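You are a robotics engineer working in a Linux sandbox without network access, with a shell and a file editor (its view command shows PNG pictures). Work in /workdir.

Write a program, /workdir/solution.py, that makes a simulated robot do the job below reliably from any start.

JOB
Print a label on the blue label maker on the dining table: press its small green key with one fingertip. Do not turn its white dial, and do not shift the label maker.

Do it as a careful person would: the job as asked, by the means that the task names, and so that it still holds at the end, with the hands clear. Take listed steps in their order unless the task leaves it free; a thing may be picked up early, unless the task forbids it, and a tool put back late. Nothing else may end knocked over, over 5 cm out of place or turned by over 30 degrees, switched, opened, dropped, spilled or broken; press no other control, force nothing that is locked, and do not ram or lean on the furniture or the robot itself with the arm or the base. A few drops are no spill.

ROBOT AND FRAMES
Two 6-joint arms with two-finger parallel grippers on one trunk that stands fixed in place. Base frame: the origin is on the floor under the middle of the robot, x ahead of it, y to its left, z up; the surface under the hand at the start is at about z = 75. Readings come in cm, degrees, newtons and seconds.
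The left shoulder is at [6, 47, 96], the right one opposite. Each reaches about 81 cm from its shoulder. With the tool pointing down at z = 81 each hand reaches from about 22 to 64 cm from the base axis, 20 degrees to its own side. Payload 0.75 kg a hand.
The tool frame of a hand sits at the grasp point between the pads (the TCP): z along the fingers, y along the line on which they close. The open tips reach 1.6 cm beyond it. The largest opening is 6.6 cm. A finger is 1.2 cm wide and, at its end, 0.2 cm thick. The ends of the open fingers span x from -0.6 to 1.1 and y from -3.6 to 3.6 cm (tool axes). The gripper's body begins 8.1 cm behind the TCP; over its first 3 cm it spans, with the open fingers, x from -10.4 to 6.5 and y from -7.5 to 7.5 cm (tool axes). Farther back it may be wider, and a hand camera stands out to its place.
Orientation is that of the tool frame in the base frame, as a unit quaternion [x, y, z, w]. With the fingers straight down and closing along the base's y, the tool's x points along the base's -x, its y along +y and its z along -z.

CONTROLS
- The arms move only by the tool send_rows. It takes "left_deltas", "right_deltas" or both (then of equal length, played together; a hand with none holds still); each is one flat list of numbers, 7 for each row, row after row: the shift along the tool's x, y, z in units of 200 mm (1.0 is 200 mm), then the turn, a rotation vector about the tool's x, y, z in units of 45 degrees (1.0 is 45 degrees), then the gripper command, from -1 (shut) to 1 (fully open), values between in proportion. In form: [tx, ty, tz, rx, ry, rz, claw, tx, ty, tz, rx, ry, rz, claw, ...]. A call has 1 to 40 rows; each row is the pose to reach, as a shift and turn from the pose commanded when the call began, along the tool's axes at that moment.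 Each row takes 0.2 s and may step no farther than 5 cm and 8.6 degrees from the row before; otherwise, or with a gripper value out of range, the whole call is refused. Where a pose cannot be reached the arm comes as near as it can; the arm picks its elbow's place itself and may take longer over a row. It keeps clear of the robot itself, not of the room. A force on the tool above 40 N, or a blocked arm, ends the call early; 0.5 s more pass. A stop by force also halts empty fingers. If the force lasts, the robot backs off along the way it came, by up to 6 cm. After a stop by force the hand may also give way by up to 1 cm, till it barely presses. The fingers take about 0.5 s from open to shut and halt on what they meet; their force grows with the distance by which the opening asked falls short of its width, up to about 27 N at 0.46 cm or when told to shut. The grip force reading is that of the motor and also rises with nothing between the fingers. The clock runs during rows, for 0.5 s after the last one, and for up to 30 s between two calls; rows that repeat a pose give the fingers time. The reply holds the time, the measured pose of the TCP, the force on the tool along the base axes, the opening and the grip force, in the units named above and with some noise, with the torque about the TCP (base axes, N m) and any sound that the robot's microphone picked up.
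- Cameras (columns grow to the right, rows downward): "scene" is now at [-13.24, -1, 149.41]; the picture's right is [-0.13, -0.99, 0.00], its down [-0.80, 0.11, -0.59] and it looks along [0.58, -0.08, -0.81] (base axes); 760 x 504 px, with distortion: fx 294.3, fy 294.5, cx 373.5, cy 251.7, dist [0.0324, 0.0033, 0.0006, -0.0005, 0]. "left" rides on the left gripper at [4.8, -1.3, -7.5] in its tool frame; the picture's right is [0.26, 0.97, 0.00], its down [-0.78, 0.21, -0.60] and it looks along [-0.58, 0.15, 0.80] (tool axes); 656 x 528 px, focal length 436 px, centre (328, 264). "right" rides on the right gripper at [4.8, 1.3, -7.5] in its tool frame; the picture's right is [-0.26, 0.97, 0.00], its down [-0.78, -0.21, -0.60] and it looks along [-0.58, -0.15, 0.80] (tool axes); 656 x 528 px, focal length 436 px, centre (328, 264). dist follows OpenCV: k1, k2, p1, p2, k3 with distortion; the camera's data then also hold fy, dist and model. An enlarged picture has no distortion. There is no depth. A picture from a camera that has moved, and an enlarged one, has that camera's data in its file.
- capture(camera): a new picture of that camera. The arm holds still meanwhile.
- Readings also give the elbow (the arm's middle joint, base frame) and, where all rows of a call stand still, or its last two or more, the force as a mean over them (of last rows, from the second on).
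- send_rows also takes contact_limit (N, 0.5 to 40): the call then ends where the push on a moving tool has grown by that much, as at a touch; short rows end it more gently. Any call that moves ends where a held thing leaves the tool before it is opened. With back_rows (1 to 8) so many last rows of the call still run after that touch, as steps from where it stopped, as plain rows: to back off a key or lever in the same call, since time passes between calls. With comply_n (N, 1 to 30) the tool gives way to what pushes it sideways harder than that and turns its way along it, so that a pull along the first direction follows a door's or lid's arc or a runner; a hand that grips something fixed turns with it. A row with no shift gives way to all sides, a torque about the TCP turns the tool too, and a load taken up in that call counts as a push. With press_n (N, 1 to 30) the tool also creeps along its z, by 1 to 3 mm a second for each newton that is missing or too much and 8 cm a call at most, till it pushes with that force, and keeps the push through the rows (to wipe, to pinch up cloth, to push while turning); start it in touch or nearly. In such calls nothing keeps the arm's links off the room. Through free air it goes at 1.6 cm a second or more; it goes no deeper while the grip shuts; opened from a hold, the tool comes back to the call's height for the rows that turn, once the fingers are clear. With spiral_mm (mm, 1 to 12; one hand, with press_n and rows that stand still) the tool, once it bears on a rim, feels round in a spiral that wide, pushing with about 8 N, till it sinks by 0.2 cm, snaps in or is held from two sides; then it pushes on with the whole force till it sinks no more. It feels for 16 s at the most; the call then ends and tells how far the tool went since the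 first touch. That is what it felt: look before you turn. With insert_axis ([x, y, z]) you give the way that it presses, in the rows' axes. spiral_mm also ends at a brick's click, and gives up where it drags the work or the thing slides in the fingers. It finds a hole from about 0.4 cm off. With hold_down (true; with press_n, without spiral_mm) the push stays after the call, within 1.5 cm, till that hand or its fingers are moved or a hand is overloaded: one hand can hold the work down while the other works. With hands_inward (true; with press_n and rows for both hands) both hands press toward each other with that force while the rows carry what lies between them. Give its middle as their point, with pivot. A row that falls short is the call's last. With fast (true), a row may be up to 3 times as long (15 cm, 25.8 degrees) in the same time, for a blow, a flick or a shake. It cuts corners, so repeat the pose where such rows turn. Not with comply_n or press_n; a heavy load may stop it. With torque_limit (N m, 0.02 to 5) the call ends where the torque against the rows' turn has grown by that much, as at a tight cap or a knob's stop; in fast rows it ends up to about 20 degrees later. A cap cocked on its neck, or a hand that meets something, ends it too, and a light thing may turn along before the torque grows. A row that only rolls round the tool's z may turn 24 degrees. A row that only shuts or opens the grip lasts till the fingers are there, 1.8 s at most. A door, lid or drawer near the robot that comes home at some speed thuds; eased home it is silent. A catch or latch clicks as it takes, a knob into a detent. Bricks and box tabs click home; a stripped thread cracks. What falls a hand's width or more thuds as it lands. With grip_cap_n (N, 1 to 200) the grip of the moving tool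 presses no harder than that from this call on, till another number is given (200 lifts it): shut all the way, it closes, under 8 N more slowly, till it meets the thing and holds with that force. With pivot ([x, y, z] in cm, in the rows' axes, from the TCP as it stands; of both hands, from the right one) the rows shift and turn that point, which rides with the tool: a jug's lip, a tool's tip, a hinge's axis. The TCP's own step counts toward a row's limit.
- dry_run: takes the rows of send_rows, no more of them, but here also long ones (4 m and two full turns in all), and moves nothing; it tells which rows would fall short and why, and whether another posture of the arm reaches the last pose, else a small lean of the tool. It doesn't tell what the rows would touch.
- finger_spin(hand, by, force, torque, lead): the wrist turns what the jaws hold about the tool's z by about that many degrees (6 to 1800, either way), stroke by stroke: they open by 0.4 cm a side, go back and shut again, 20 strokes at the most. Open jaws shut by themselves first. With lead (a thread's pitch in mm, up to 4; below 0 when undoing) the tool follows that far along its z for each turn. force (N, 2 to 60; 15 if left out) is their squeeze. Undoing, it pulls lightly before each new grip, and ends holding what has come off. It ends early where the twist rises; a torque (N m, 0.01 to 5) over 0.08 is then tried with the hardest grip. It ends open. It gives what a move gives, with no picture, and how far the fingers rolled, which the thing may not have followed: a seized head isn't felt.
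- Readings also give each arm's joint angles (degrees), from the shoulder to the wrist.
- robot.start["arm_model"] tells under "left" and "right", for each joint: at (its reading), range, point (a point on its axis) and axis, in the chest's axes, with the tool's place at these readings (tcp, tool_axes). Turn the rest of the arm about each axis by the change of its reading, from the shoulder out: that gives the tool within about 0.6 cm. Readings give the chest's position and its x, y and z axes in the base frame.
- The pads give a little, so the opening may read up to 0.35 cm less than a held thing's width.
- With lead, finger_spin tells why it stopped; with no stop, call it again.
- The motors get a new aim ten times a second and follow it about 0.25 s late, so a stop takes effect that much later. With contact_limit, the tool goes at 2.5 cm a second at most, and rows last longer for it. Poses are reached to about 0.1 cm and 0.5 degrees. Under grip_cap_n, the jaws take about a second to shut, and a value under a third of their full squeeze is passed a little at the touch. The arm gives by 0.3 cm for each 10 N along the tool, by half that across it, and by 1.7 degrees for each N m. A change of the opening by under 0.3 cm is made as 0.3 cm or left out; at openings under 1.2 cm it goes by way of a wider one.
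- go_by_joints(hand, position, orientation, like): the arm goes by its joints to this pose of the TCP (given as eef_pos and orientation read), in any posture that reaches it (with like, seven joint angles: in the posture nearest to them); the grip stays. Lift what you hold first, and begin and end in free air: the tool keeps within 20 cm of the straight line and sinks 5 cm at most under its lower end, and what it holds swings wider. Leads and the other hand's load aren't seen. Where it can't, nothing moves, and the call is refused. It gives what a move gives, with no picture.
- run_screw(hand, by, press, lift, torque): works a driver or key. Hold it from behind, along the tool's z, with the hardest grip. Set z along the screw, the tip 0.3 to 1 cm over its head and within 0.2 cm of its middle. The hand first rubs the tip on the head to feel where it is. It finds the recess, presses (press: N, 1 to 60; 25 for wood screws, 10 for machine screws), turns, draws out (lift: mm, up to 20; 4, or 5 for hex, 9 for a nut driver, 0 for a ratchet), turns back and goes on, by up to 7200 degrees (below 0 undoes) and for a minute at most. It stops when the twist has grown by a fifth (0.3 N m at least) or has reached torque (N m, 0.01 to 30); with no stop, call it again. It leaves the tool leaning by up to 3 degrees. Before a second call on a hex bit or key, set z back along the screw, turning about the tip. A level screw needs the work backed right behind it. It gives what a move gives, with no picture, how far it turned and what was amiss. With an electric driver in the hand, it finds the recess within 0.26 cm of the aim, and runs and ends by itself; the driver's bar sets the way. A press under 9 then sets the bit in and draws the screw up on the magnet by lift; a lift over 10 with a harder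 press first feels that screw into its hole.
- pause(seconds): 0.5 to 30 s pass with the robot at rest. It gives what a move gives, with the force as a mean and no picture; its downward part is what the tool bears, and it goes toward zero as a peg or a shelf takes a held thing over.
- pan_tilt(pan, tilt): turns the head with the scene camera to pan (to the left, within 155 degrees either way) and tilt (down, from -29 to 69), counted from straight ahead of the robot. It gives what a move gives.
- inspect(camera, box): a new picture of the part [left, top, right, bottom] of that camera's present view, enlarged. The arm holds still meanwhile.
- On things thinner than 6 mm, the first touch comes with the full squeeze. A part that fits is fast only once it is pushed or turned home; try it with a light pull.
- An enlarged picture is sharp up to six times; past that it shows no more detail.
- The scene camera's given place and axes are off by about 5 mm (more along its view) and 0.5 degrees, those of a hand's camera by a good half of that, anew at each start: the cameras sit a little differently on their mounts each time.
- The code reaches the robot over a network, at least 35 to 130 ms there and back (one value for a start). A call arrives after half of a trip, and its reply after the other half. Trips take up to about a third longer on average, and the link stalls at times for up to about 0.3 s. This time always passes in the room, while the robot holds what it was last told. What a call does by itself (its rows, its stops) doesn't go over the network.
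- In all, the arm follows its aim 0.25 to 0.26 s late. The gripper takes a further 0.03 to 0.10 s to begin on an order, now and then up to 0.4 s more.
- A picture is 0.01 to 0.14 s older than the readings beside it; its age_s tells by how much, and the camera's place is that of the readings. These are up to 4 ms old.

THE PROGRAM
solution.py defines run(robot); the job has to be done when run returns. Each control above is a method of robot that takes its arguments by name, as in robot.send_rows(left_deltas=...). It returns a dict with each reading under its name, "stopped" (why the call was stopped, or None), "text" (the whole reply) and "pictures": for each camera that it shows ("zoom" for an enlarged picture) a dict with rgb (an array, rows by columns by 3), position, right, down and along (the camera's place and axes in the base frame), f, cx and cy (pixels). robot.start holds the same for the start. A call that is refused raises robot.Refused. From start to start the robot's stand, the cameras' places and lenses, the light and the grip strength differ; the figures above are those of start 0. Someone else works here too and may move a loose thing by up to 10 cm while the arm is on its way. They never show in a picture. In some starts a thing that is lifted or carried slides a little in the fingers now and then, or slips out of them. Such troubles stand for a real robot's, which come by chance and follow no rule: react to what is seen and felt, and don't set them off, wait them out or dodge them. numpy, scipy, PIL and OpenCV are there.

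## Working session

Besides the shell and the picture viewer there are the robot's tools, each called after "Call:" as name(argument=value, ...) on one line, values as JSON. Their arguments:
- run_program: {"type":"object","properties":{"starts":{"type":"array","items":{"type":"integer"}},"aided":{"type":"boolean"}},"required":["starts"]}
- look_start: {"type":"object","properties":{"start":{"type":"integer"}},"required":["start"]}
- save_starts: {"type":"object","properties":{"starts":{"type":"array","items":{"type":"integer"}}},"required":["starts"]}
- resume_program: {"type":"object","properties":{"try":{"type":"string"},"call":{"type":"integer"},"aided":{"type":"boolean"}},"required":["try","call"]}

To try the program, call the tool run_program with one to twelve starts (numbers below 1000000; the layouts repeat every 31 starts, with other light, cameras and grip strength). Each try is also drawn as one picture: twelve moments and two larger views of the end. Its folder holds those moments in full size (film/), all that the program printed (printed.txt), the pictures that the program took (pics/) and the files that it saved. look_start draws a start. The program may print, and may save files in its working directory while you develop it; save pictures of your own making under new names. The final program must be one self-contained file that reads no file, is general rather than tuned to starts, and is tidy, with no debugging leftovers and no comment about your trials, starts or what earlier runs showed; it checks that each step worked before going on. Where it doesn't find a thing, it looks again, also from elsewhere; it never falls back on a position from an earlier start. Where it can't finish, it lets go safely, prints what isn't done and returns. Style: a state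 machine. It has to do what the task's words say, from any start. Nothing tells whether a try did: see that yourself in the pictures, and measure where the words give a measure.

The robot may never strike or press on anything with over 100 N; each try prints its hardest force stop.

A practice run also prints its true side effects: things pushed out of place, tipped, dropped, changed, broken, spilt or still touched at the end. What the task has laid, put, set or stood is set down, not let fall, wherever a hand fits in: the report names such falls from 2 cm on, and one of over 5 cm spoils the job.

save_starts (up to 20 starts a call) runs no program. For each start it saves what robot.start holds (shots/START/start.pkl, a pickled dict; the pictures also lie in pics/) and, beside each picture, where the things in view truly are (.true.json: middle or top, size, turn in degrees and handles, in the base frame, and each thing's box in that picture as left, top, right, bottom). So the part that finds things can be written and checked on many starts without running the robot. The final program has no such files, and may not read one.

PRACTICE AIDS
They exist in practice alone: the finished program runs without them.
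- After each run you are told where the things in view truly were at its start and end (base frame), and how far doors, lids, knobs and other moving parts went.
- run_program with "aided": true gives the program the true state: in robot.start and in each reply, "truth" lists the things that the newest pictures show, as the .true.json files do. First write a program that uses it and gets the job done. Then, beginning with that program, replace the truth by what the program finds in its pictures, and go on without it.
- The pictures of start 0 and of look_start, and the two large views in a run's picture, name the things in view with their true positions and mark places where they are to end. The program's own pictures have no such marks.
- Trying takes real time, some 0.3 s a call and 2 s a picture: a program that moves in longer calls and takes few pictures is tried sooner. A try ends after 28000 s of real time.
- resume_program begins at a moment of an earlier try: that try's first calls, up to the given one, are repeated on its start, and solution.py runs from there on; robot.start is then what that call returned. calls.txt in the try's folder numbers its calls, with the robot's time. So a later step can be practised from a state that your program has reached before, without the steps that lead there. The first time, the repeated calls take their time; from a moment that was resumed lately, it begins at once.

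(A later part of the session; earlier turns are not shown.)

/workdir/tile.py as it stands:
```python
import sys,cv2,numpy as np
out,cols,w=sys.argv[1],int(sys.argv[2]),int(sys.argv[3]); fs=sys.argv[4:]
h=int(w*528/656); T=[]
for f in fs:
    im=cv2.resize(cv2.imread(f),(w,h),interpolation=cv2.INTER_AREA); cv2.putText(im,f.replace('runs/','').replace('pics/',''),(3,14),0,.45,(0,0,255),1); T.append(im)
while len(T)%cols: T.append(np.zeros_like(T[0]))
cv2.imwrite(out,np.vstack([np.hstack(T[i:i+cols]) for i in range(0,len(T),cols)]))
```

```bash
cd /workdir && md5sum solution.py main.py && python3 tile.py t.png 6 300 $(for d in runs/019_start* runs/020_start*; do ls $d/pics/*.png | tail -1; done) && ls -la t.png && cat solution.py
```

```text
2e2954c8f2d4c4b5466e1fa0acf8fe37  solution.py
2e2954c8f2d4c4b5466e1fa0acf8fe37  main.py
-rw-r--r-- 1 agent agent 2910714 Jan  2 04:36 t.png
"""Print one label: press the label maker's green key with a single fingertip.

The head camera finds the key and a hand camera places it exactly. One finger of
the open gripper presses it, while the other hangs beside the machine. Lengths
are in cm, angles in degrees and forces in N, in the base frame unless noted.
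"""
from dataclasses import dataclass

import cv2
import numpy as np
from scipy.spatial.transform import Rotation

UP = np.array([0.0, 0.0, 1.0])
HANDS = ("left", "right")
TABLE_Z = 75.0

# The label maker.
KEY_WIDTH = 2.2
KEY_HALF_HEIGHT = 0.35
KEY_Z_GUESS = TABLE_Z + 4.4     # only a first guess: close views measure the height
CASE_BELOW_KEY, TRAY_BELOW_KEY = 1.5, 3.8
CASE_REACH = 17.0               # no part of the case is farther from the key
LABEL_MIN_AREA = 4.0
GRID_CELL = 0.1                 # of the view from above in which the label is sought

# The arms.
FINGER_CORNER = (0.65, 3.35, 1.6)   # tool frame: the tip's lowest corner when the tool leans out
LEAN_LEAST, LEAN_EASY, LEAN_MOST = 18, 40, 54
STRETCH_EASY, STRETCH_MOST = 0.93, 0.995    # shares of the straight arm's length
PARK_RADIUS, PARK_HEIGHT = 32.0, 26.0
CLEAR_Z = TABLE_Z + 11.0            # from here up the fingers are well clear of the machine
SWING_ANGLE, SWING_BEND = 8.0, 0.6
VIEW_RANGE = 29.0

# The press. An approach stage is the tip's height over the key and its setback
# along the camera's axis, which keeps the key in the picture.
HOVER = (3.0, 5.0)
DESCENT = ((2.2, 2.2), (1.6, 0.4), (1.1, 0.0), (0.9, 0.0), (0.8, 0.0), (0.7, 0.0))
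AIM_INWARD = 0.25                   # the leaning fingertip's edge runs outward from its corner
PRESS_STEP = 0.2
PRESS_FORCES = (15.0, 23.0, 32.0)   # the most for each press, as read: joint friction is part of it

HEAD_VIEWS = ((0, 48), (25, 45), (-25, 45), (0, 32), (55, 45), (-55, 45))
MAX_TROUBLES = 8
MAX_STATES = 100


class Trouble(Exception):
    """A step did not work; the arm backs off and the key is sought again."""


def unit(vector):
    return vector / np.linalg.norm(vector)


def clamp_length(vector, most):
    return vector * min(1.0, most / max(np.linalg.norm(vector), 1e-9))


# ------------------------------------------------------------------ seeing

class View:
    """A picture with its camera's geometry and its colour masks."""

    def __init__(self, picture):
        self.origin = np.array(picture["position"], float)
        self.axes = np.array([picture[name] for name in ("right", "down", "along")], float)
        self.matrix = np.array([[picture["f"], 0, picture["cx"]],
                                [0, picture.get("fy", picture["f"]), picture["cy"]],
                                [0, 0, 1]], float)
        self.dist = np.array(picture.get("dist", np.zeros(5)), float)
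        rgb = cv2.GaussianBlur(np.asarray(picture["rgb"], np.float32) / 255, (0, 0), 0.7)
        hue, self.saturation, self.value = cv2.split(cv2.cvtColor(rgb, cv2.COLOR_RGB2HSV))
        overexposed = self.value > 0.97     # colours turn pale there, and at last white
        coloured = (self.saturation > np.where(overexposed, 0.06, 0.16)) & (self.value > 0.16)
        self.green = coloured & (hue > 80) & (hue < 168)
        self.blue = coloured & (hue >= 173) & (hue < 240)
        self.washed_out = overexposed & ~coloured

    def rays(self, pixels):
        pixels = np.asarray(pixels, float).reshape(-1, 1, 2)
        flat = cv2.undistortPoints(pixels, self.matrix, self.dist).reshape(-1, 2)
        rays = np.c_[flat, np.ones(len(flat))] @ self.axes
        return rays / np.linalg.norm(rays, axis=1, keepdims=True)

    def on_level(self, pixels, z):
        """Where the pixels' rays meet the level z; far away if they never do."""
        rays = self.rays(pixels)
        return self.origin + rays * ((z - self.origin[2]) / np.minimum(rays[:, 2:], -1e-3))

    def project(self, points):
        local = (np.reshape(points, (-1, 3)) - self.origin) @ self.axes.T
        pixels, _ = cv2.projectPoints(local, np.zeros(3), np.zeros(3), self.matrix, self.dist)
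        return pixels.reshape(-1, 2)

    def from_above(self, centre, half_width):
        """Blueness, saturation and value, resampled on a level square grid round centre."""
        steps = np.arange(-half_width, half_width, GRID_CELL)
        x, y = np.meshgrid(steps, steps)
        points = centre + np.stack([x, y, np.zeros_like(x)], axis=-1)
        lookup = self.project(points).reshape(*x.shape, 2).astype(np.float32)
        return [cv2.remap(layer.astype(np.float32), lookup, None, cv2.INTER_NEAREST)
                for layer in (self.blue, self.saturation, self.value)]


@dataclass
class Sighting:
    view: View
    key: np.ndarray             # the key's middle, on the level that was assumed
    key_by_size: np.ndarray     # the same by its apparent width, for close views
    body: np.ndarray            # the middle of the blue case


def outline_middle(outline):
    moments = cv2.moments(outline)
    return np.array([moments["m10"], moments["m01"]]) / moments["m00"]


def filled(shape, outline, scale):
    """A mask of the outline, enlarged about its middle."""
    middle = outline_middle(outline)
    mask = np.zeros(shape, np.uint8)
    cv2.fillConvexPoly(mask, np.round(middle + (outline - middle) * scale).astype(np.int32), 1)
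    return mask > 0


def find_key(view, level):
    """The green spot of a key's size that stands on a blue case, or None."""
    shape = view.green.shape
    _, blue_parts = cv2.connectedComponents(view.blue.astype(np.uint8))
    outlines, _ = cv2.findContours(view.green.astype(np.uint8), cv2.RETR_EXTERNAL,
                                   cv2.CHAIN_APPROX_SIMPLE)
    best, best_misfit = None, 0.45
    for outline in map(cv2.convexHull, outlines):
        corners = outline.reshape(-1, 2)
        cut_off = corners.min() < 1 or (corners.max(axis=0) > np.array(shape[::-1]) - 2).any()
        if cut_off or cv2.contourArea(outline) < 6:
            continue
        pixel = outline_middle(outline)
        key = view.on_level(pixel, level)[0]
        ray, rays = view.rays(pixel)[0], view.rays(corners)
        sideways = rays @ unit(np.cross(ray, UP)) / (rays @ ray)
        distance = KEY_WIDTH / (np.ptp(sideways) + 0.7 / view.matrix[0, 0])
        misfit = abs(np.log(np.linalg.norm(key - view.origin) / distance))
        if misfit > best_misfit or np.linalg.norm(key[:2]) > 110:
            continue
        ring = filled(shape, outline, 1.9) & ~filled(shape, outline, 1.3) & ~view.washed_out
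        if not ring.any() or view.blue[ring].mean() < 0.65:
            continue
        case = blue_parts == np.bincount(blue_parts[ring & view.blue]).argmax()
        spots = view.on_level(np.argwhere(case)[:, ::-1], level - CASE_BELOW_KEY)[:, :2]
        spots = spots[np.linalg.norm(spots - key[:2], axis=1) < CASE_REACH]
        footprint = cv2.convexHull(np.vstack([spots, key[:2]]).astype(np.float32))
        if not 20 < cv2.contourArea(footprint) < 500:
            continue
        body = np.append(outline_middle(footprint), level - CASE_BELOW_KEY)
        best, best_misfit = Sighting(view, key, view.origin + distance * ray, body), misfit
    return best


def find_finger_corner(view, expected, outward):
    """The pixel of a dark fingertip's corner near the expected one, or None."""
    half = 55
    corner = np.round(expected).astype(int) - half
    if corner.min() < 0:
        return None
    window = view.value[corner[1]:corner[1] + 2 * half, corner[0]:corner[0] + 2 * half]
    finger, background = np.percentile(window, (8, 75))
    dark = (window < finger + 0.35 * (background - finger)).astype(np.uint8)
    dark = cv2.morphologyEx(dark, cv2.MORPH_OPEN, np.ones((3, 3), np.uint8))
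    outlines, _ = cv2.findContours(dark, cv2.RETR_EXTERNAL, cv2.CHAIN_APPROX_NONE)
    if not outlines:
        return None
    points = max(outlines, key=cv2.contourArea).reshape(-1, 2)
    tip = points[np.argmax(points @ outward)]
    return corner + tip if np.abs(tip - half).max() < half - 5 else None


def nearest_point(origins, rays):
    """The point closest to some lines, and its distance from each."""
    across = [np.eye(3) - np.outer(ray, ray) for ray in rays]
    point = np.linalg.solve(sum(across), sum(a @ o for a, o in zip(across, origins)))
    return point, np.array([np.linalg.norm(a @ (point - o)) for a, o in zip(across, origins)])


def mount_error(view, position, rotation):
    """How far a hand camera sits from its given place (tool frame), by the two fingertips."""
    corners, rays = [], []
    for side in (-1, 1):
        corner = position + rotation.apply(np.multiply(FINGER_CORNER, (1, side, 1)))
        expected, beyond = view.project([corner, corner + rotation.apply([0.2, -0.1 * side, 0.1])])
        pixel = find_finger_corner(view, expected, beyond - expected)
        if pixel is None:
            return None
        corners.append(corner)
        rays.append(view.rays(pixel)[0])
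    origin, misses = nearest_point(corners, rays)
    error = rotation.inv().apply(origin - view.origin)
    return error if misses.max() < 0.08 and np.linalg.norm(error) < 1.4 else None


def new_white_area(before, after):
    """The area of the machine that was blue in one sighting and is white in the next."""
    (was_blue, old_saturation, old_value), (_, saturation, value) = (
        sighting.view.from_above(sighting.key - TRAY_BELOW_KEY * UP, CASE_REACH)
        for sighting in (before, after))
    much_paler = saturation < np.minimum(0.45 * old_saturation, old_saturation - 0.15)
    patch = (was_blue > 0) & much_paler & (value > 0.7 * old_value)
    patch = cv2.morphologyEx(patch.astype(np.uint8), cv2.MORPH_CLOSE, np.ones((5, 5), np.uint8))
    patch = cv2.morphologyEx(patch, cv2.MORPH_OPEN, np.ones((9, 9), np.uint8))
    return patch.sum() * GRID_CELL ** 2


# ------------------------------------------------------------------ moving

class Arm:
    """One arm with its open gripper and its camera.

    Joint friction leaves the tool short of its aim, so every move is worked out
    from the measured pose, and the next one makes up for what is left.
    """

    def __init__(self, robot, name):
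        self.robot, self.name = robot, name
        self.clicked = False
        self.troubles = 0
        self.read(robot.start)
        model = robot.start["arm_model"][name]
        shoulder, elbow, wrist = (np.array(model["point"][joint]) for joint in (1, 3, 5))
        self.shoulder = (np.array(robot.start["chest position"])
                         + shoulder @ np.array(robot.start["chest axes"]))
        self.length = np.linalg.norm(elbow - shoulder) + np.linalg.norm(wrist - elbow)
        self.hand_length = np.linalg.norm(np.array(model["tcp"]) - wrist)
        camera = View(robot.start["pictures"][name])
        self.view_axis = self.rotation.inv().apply(camera.axes[2])
        self.view_point = (self.rotation.inv().apply(camera.origin - self.position)
                           + VIEW_RANGE * self.view_axis)
        self.mount_errors = []
        self.calibrate(camera)

    def read(self, reply):
        self.position = np.array(reply[self.name + "_eef_pos"], float)
        self.rotation = Rotation.from_quat(reply[self.name + "_orientation"])
        self.push = reply[self.name + "_force"][2]
        self.clicked |= any(line.startswith("heard") and "click" in line
                            for line in reply["text"].splitlines())

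    def at(self, tool_point):
        return self.position + self.rotation.apply(tool_point)

    def distance(self, point):
        return np.linalg.norm((point - self.shoulder)[:2])

    def facing(self, point, lean):
        """The tool pointing down, and leaning out from the shoulder towards the point."""
        x, y, _ = point - self.shoulder
        return Rotation.from_euler("ZY", [np.degrees(np.arctan2(y, x)), 180 - lean], degrees=True)

    def upright_as_possible(self, tool_point, target, least_lean):
        """The least lean that brings a point of the tool to the target, or None."""
        for lean in range(least_lean, LEAN_MOST + 1):
            rotation = self.facing(target, lean)
            wrist = target - rotation.apply(tool_point + self.hand_length * UP)
            stretch = np.linalg.norm(wrist - self.shoulder) / self.length
            if stretch < np.interp(lean, (LEAN_EASY, LEAN_MOST), (STRETCH_EASY, STRETCH_MOST)):
                return rotation
        return None

    def move(self, position, rotation, step=3.5):
        shift = self.rotation.inv().apply(position - self.position)
        turn = (self.rotation.inv() * rotation).as_rotvec(degrees=True)
        count = int(np.ceil(1.5 * max(np.linalg.norm(shift) / step, np.linalg.norm(turn) / 7, 0.1)))
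        time = np.linspace(0, 1, min(count, 40) + 1)[1:]
        rows = [float(number) for share in time ** 2 * (3 - 2 * time)
                for number in (*(share * shift / 20), *(share * turn / 45), 1.0)]
        reply = self.robot.send_rows(**{self.name + "_deltas": rows})
        self.read(reply)
        if reply["stopped"]:
            raise Trouble(f"the {self.name} arm was stopped: {reply['stopped']}")

    def shift(self, offset):
        self.move(self.position + offset, self.rotation, step=1.0)

    def travel(self, position, rotation):
        for _ in range(3):
            self.move(position, rotation)
            if np.linalg.norm(self.position - position) < 3.0:
                return
        raise Trouble(f"the {self.name} arm does not get to {np.round(position)}")

    def swing_up(self):
        """Lift mostly by the shoulder, so that no other joint drags the fingertip first.

        The arm also bends a little, which takes the strain off a stretched elbow.
        """
        reach = self.position - self.shoulder
        swing = Rotation.from_rotvec(SWING_ANGLE * unit(np.cross(reach, UP)), degrees=True)
        position = self.shoulder + swing.apply(reach - SWING_BEND * unit(reach))
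        self.move(position, swing * self.rotation, step=2.5)

    def rise_clear(self):
        for _ in range(3):
            if self.position[2] < CLEAR_Z:
                self.swing_up()

    def park(self):
        self.rise_clear()
        outward = unit((self.position - self.shoulder) * (1, 1, 0))
        place = self.shoulder + PARK_RADIUS * outward
        place[2] = TABLE_Z + PARK_HEIGHT
        if np.linalg.norm(place - self.position) > 3.0:
            self.travel(place, self.facing(place, 0))

    def calibrate(self, view):
        error = mount_error(view, self.position, self.rotation)
        if error is not None:
            self.mount_errors.append(error)

    def look(self):
        """A picture of the hand camera, with the camera's place put right."""
        view = View(self.robot.capture(camera=self.name)["pictures"][self.name])
        if self.position[2] > CLEAR_Z:
            self.calibrate(view)
        if self.mount_errors:
            view.origin += self.rotation.apply(np.median(self.mount_errors, axis=0))
        return view


# ------------------------------------------------------------------ the job

class Job:
    """The state machine: each state is a method that returns the next one, or None.

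    survey / search -> stage -> examine -> hover -> descend -> press -> release
    -> stage -> examine -> verify. After any trouble it goes on with search.
    """

    def __init__(self, robot):
        self.robot = robot
        self.arms = [Arm(robot, name) for name in HANDS]
        self.arm = None
        self.fingertip = None       # the pressing finger's corner, in the tool frame
        self.seen = None            # the newest sighting of the whole machine
        self.before_press = None    # the one before a press whose result is still unchecked
        self.key_top = None
        self.presses = 0
        self.troubles = 0
        self.printed = False
        self.problem = "it took too many attempts"

    def run(self):
        state = self.survey
        for _ in range(MAX_STATES):
            try:
                state = state()
            except (Trouble, self.robot.Refused) as trouble:
                print(f"{state.__name__}: {trouble}.")
                state = self.recover(trouble)
            if state is None:
                break
        self.withdraw()
        print("Done: the label is printed." if self.printed
              else f"Not done: no printed label was seen; {self.problem}.")

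    def recover(self, trouble):
        self.troubles += 1
        if self.arm:
            self.arm.troubles += 1
        return self.search if self.troubles < MAX_TROUBLES else self.give_up(str(trouble))

    def give_up(self, problem):
        self.problem = problem
        return None

    def survey(self):
        self.seen = find_key(View(self.robot.start["pictures"]["scene"]), KEY_Z_GUESS)
        return self.stage if self.seen else self.search

    def search(self):
        """Take the hands out of the way and look from several places."""
        for arm in self.arms:
            arm.park()
        for view in self.search_views():
            self.seen = find_key(view, KEY_Z_GUESS)
            if self.seen:
                return self.stage
        return self.give_up("the label maker's green key was not found")

    def search_views(self):
        for pan, tilt in HEAD_VIEWS:
            self.robot.pan_tilt(pan=pan, tilt=tilt)
            picture = self.robot.capture(camera="scene")["pictures"]["scene"]
            yield View(picture)
            height, width = picture["rgb"].shape[:2]
            middle = [width // 4, height // 4, 3 * width // 4, 3 * height // 4]
            yield View(self.robot.inspect(camera="scene", box=middle)["pictures"]["zoom"])
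        for arm in self.arms:
            yield arm.look()

    def stage(self):
        """Bring a hand to where its camera sees the whole machine.

        The nearer arm is taken; the one in use is favoured, unless it keeps failing.
        """
        key, body = self.seen.key, self.seen.body
        self.arm = min(self.arms, key=lambda arm: (
            arm.distance(key) - 4.0 * (arm is self.arm) + 2.0 * arm.troubles))
        rotation = self.arm.upright_as_possible(self.arm.view_point, body, 0)
        if rotation is None:
            raise Trouble("the label maker is out of reach")
        for arm in self.arms:
            if arm is not self.arm:
                arm.park()
        self.arm.rise_clear()
        self.arm.travel(body - rotation.apply(self.arm.view_point), rotation)
        return self.examine

    def look_at_machine(self):
        sighting = find_key(self.arm.look(), KEY_Z_GUESS)
        if sighting is None:
            raise Trouble("the hand camera does not see the key")
        self.seen = sighting

    def examine(self):
        """Make sure that the machine is still there, and well in view."""
        expected = self.seen.body
        self.look_at_machine()
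        if np.linalg.norm(self.seen.body - expected) > 3.5:
            print("The label maker is off the middle of the view; following it.")
            return self.stage
        return self.verify if self.before_press else self.hover

    def aim(self, rotation, height=0.0, setback=0.0):
        """Where the fingertip is to be at a stage of the approach."""
        outward = unit((self.key_top - self.arm.shoulder) * (1, 1, 0))
        return (self.key_top - AIM_INWARD * outward + height * UP
                - setback * rotation.apply(self.arm.view_axis))

    def tip_offset(self):
        return self.arm.at(self.fingertip) - self.aim(self.arm.rotation)

    def track_key(self, tolerance):
        """Place the key afresh from a close picture."""
        sighting = find_key(self.arm.look(), self.key_top[2] - KEY_HALF_HEIGHT)
        if sighting is None:
            raise Trouble("the key is not seen under the hand")
        key_top = sighting.key_by_size + KEY_HALF_HEIGHT * UP
        if np.linalg.norm(key_top - self.key_top) > tolerance:
            raise Trouble("the key is not where it was")
        self.key_top = key_top

    def hover(self):
        """Hold one fingertip near the key, with the other finger on the side away from the case."""
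        arm, key = self.arm, self.seen.key_by_size
        towards_case = arm.facing(key, 0).apply([0, 1, 0]) @ (self.seen.body - self.seen.key)
        self.fingertip = np.multiply(FINGER_CORNER, (1, np.copysign(1, towards_case), 1))
        self.key_top = key + KEY_HALF_HEIGHT * UP
        rotation = arm.upright_as_possible(self.fingertip, self.key_top + 2 * UP, LEAN_LEAST)
        if rotation is None:
            raise Trouble("the key is out of reach")
        arm.travel(self.aim(rotation, *HOVER) - rotation.apply(self.fingertip), rotation)
        self.track_key(tolerance=3.5)
        return self.descend

    def descend(self):
        """Come down in stages, steering by each picture, till the tip is just over the key."""
        arm = self.arm
        arm.clicked = False
        for height, setback in DESCENT:
            arm.shift(self.aim(arm.rotation, height, setback) - arm.at(self.fingertip))
            if arm.clicked:
                return self.press
            self.track_key(tolerance=1.2)
            offset = self.tip_offset()
            off_centre = np.linalg.norm(offset[:2])
            if off_centre < 0.3 and offset[2] < 1.4:
                break
        if off_centre > 0.5 or offset[2] > 2.0:
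            raise Trouble("the fingertip does not settle over the key")
        print(f"Key at {np.round(self.key_top, 1)}; the {arm.name} fingertip is "
              f"{offset[2]:.1f} cm over it and {off_centre:.1f} cm to the side.")
        return self.press

    def press(self):
        """Push straight down in small steps till the key clicks; more would drag the machine."""
        arm, limit = self.arm, PRESS_FORCES[self.presses]
        self.presses += 1
        self.before_press = self.seen
        for _ in range(50):
            offset = self.tip_offset()
            if arm.clicked or arm.push > limit or offset[2] < -1.2:
                break
            in_free_air = offset[2] > 0.35
            sideways = clamp_length(-0.6 * offset * (1, 1, 0), 0.15) if in_free_air else 0.0
            arm.shift(sideways - PRESS_STEP * UP)
        print(f"Pressed; {'the key clicked' if arm.clicked else 'no click was heard'}, "
              f"force reading {arm.push:.1f} N.")
        return self.release

    def release(self):
        self.arm.rise_clear()
        if self.tip_offset()[2] < 1.5:
            raise Trouble("the fingertip has not left the key")
        return self.stage

    def verify(self):
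        """Look for the new label on the tray; press again only with neither label nor click."""
        for _ in range(3):
            area = new_white_area(self.before_press, self.seen)
            if area > LABEL_MIN_AREA:
                print(f"A label of {area:.0f} cm2 has come out.")
                self.printed = True
                return None
            self.arm.read(self.robot.pause(seconds=1.5))
            self.look_at_machine()
        if any(arm.clicked for arm in self.arms):
            return self.give_up("the key did click, so it is not pressed again")
        print("No label has come out.")
        self.before_press = None
        if self.presses == len(PRESS_FORCES):
            return self.give_up("pressing the key had no effect")
        return self.hover

    def withdraw(self):
        for arm in self.arms:
            try:
                arm.park()
            except (Trouble, self.robot.Refused) as trouble:
                print(f"Not done: drawing the {arm.name} hand back; {trouble}.")


def run(robot):
    Job(robot).run()
```

View /workdir/t.png

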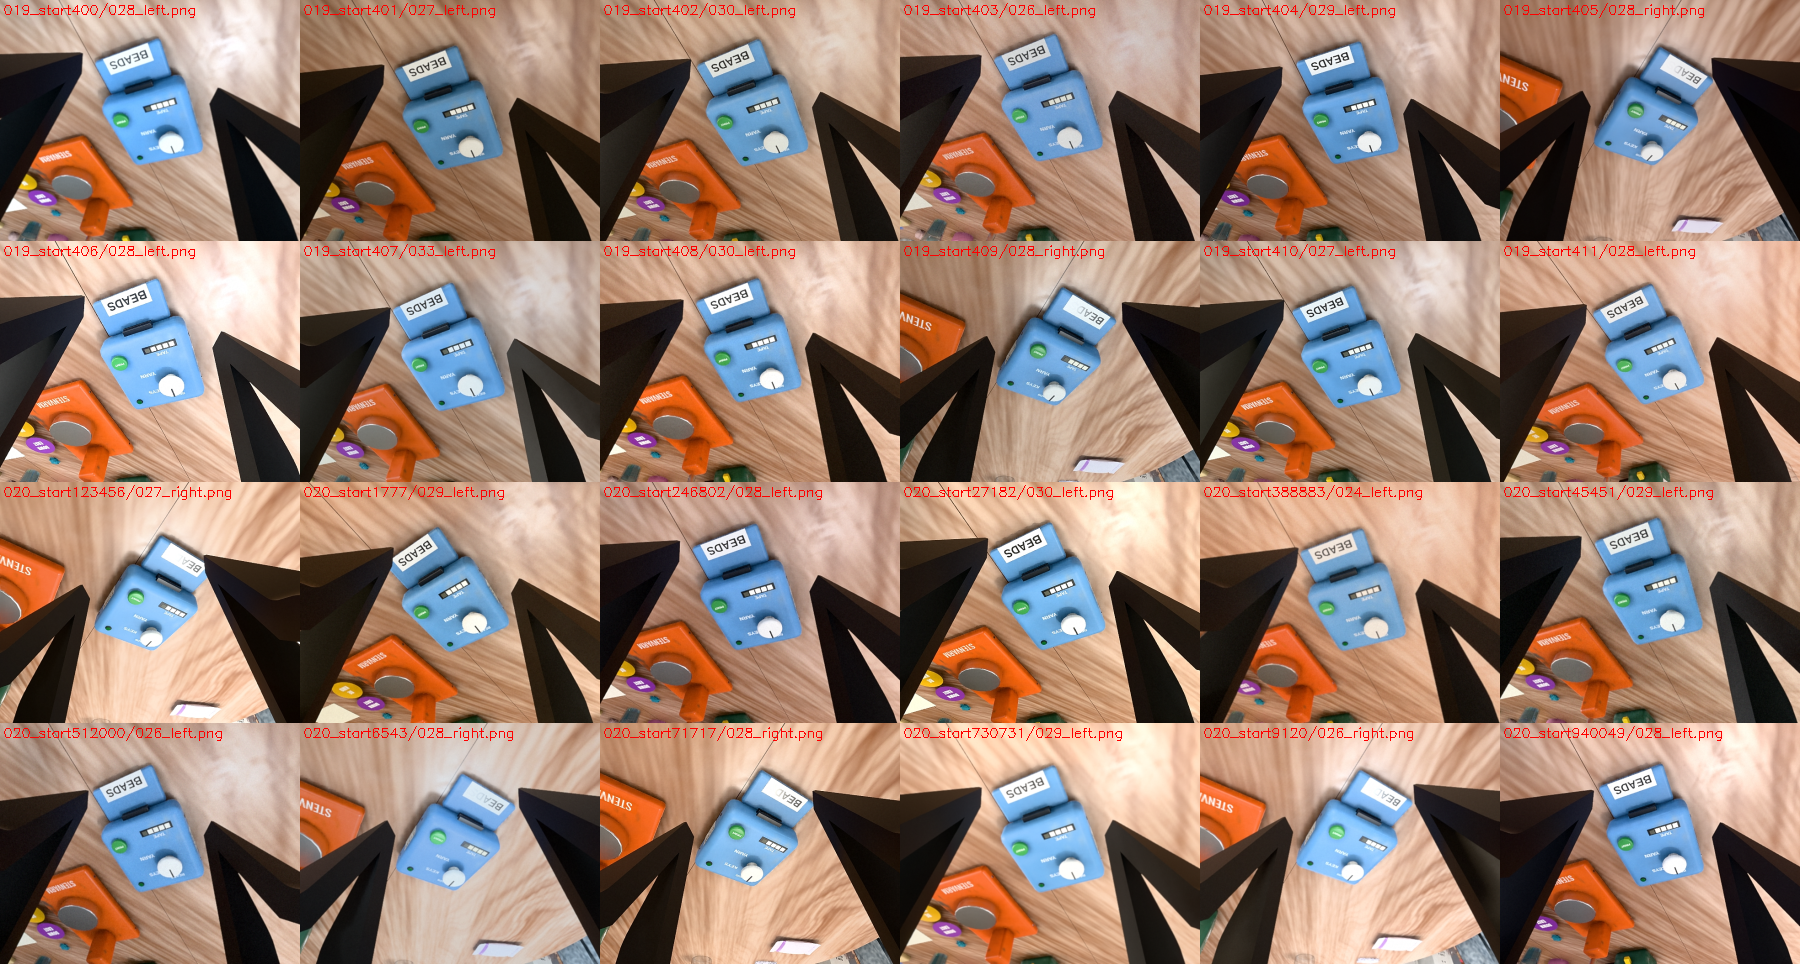

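```bash
cd /workdir && ls runs/019_start405 runs/019_start405/film runs/019_start405/pics | head -80; cat runs/019_start405/printed.txt; python3 tile.py t2.png 3 600 runs/019_start405/pics/028_right.png runs/020_start123456/pics/027_right.png runs/020_start6543/pics/028_right.png
```

```text
runs/019_start405:
calls.txt
film
film.png
pics
printed.txt
solution.py

runs/019_start405/film:
00_0s.png
01_5s.png
02_5s.png
03_11s.png
04_11s.png
05_16s.png
06_16s.png
07_22s.png
08_22s.png
09_27s.png
10_27s.png
11_27s.png

runs/019_start405/pics:
000_left.json
000_left.png
000_right.json
000_right.png
000_scene.json
000_scene.png
004_right.json
004_right.png
006_right.json
006_right.png
008_right.json
008_right.png
011_right.json
011_right.png
013_right.json
013_right.png
028_right.json
028_right.png
Key at [51.6 -0.6 79.7]; the right fingertip is 1.2 cm over it and 0.1 cm to the side.
Pressed; the key clicked, force reading 6.9 N.
A label of 15 cm2 has come out.
Done: the label is printed.
```

View /workdir/t2.png

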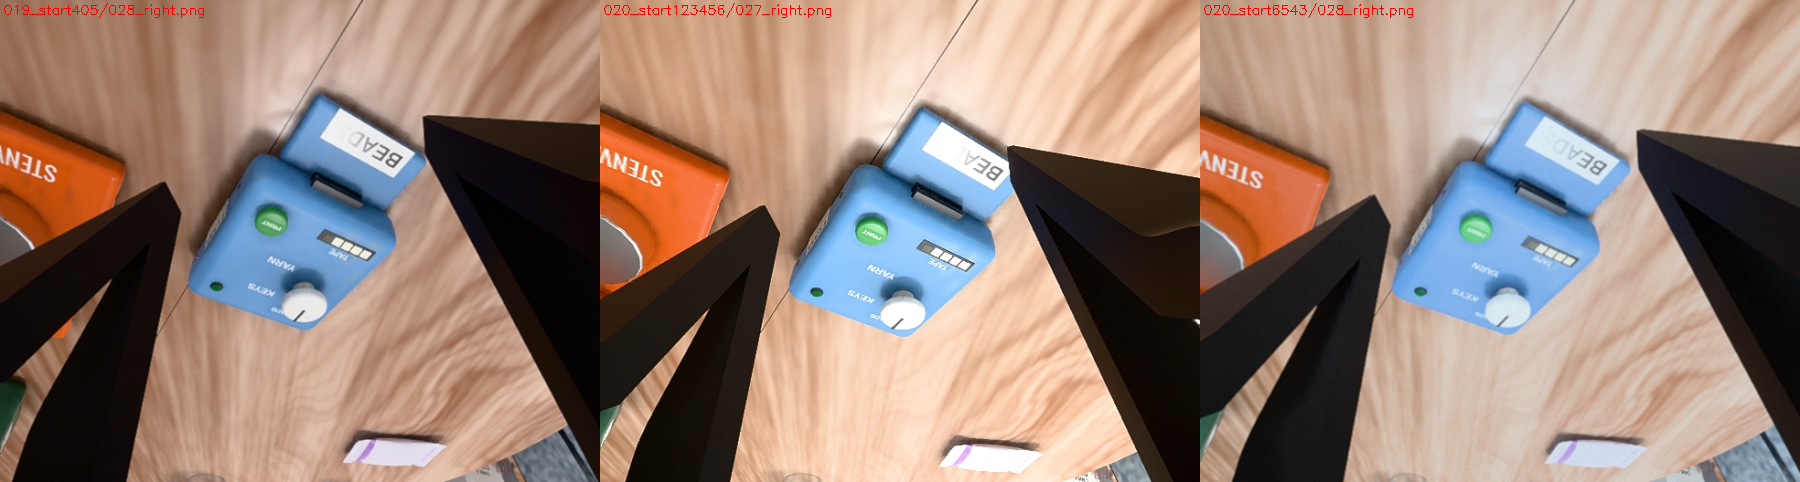

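View /workdir/runs/020_start123456/film.png

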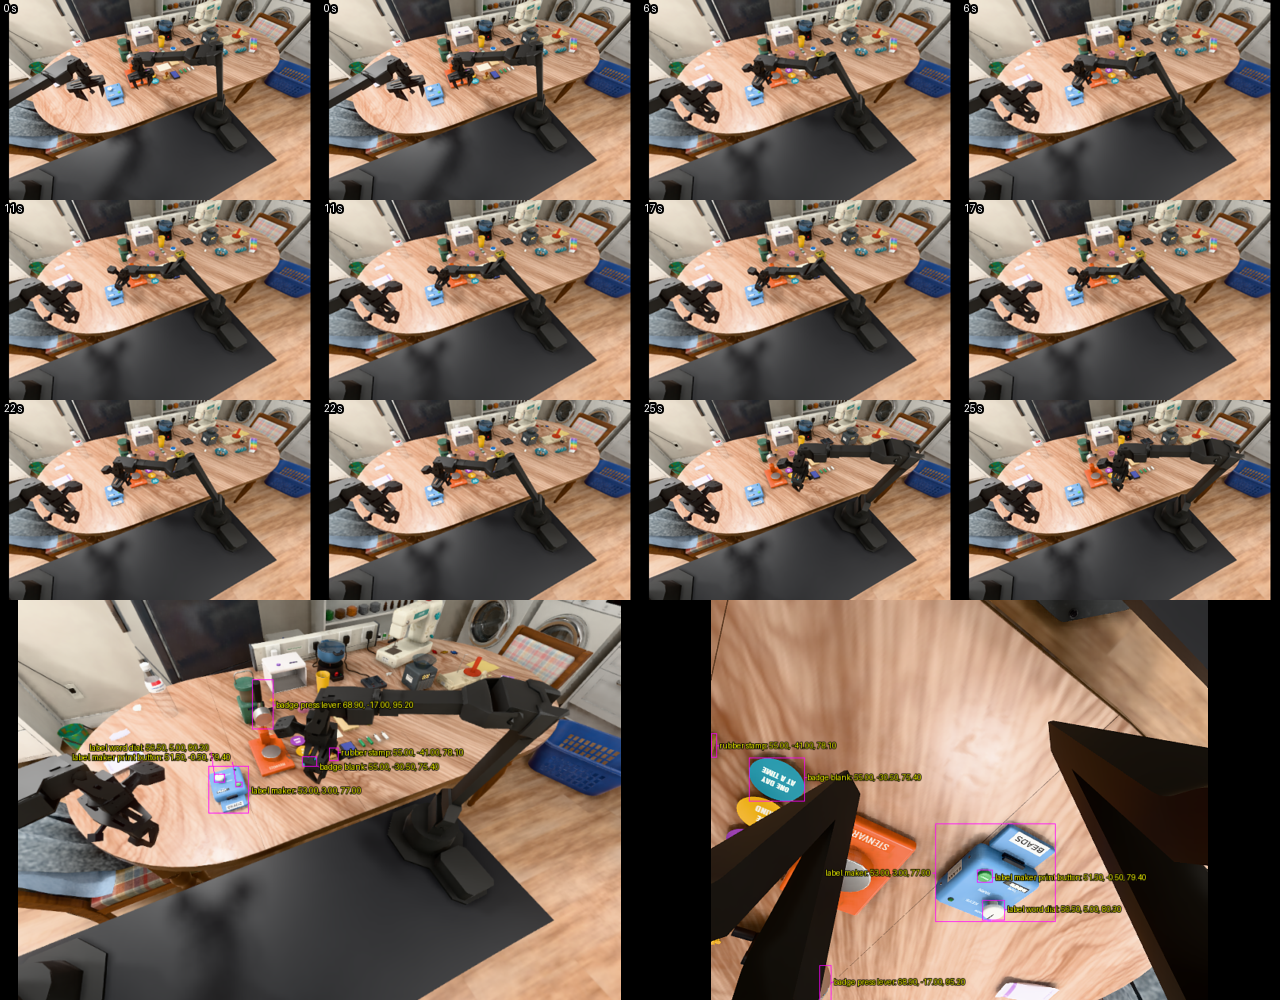

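```bash
cd /workdir && python3 -c "
from PIL import Image
import glob
for f in sorted(glob.glob('runs/020_start123456/film/*'))[-3:]+['runs/020_start123456/film.png']:
    print(f, Image.open(f).size)
"; cat runs/020_start123456/calls.txt | tail -12
```

```text
runs/020_start123456/film/09_22s.png (640, 400)
runs/020_start123456/film/10_25s.png (640, 400)
runs/020_start123456/film/11_25s.png (640, 400)
runs/020_start123456/film.png (1280, 1000)
13 13.0 s send_rows
14 13.8 s send_rows
15 14.6 s send_rows
16 15.4 s send_rows
17 16.1 s send_rows
18 16.9 s send_rows
19 17.7 s send_rows
20 18.4 s send_rows
21 20.2 s send_rows
22 22.1 s send_rows
23 22.2 s capture
24 25.1 s send_rows
```

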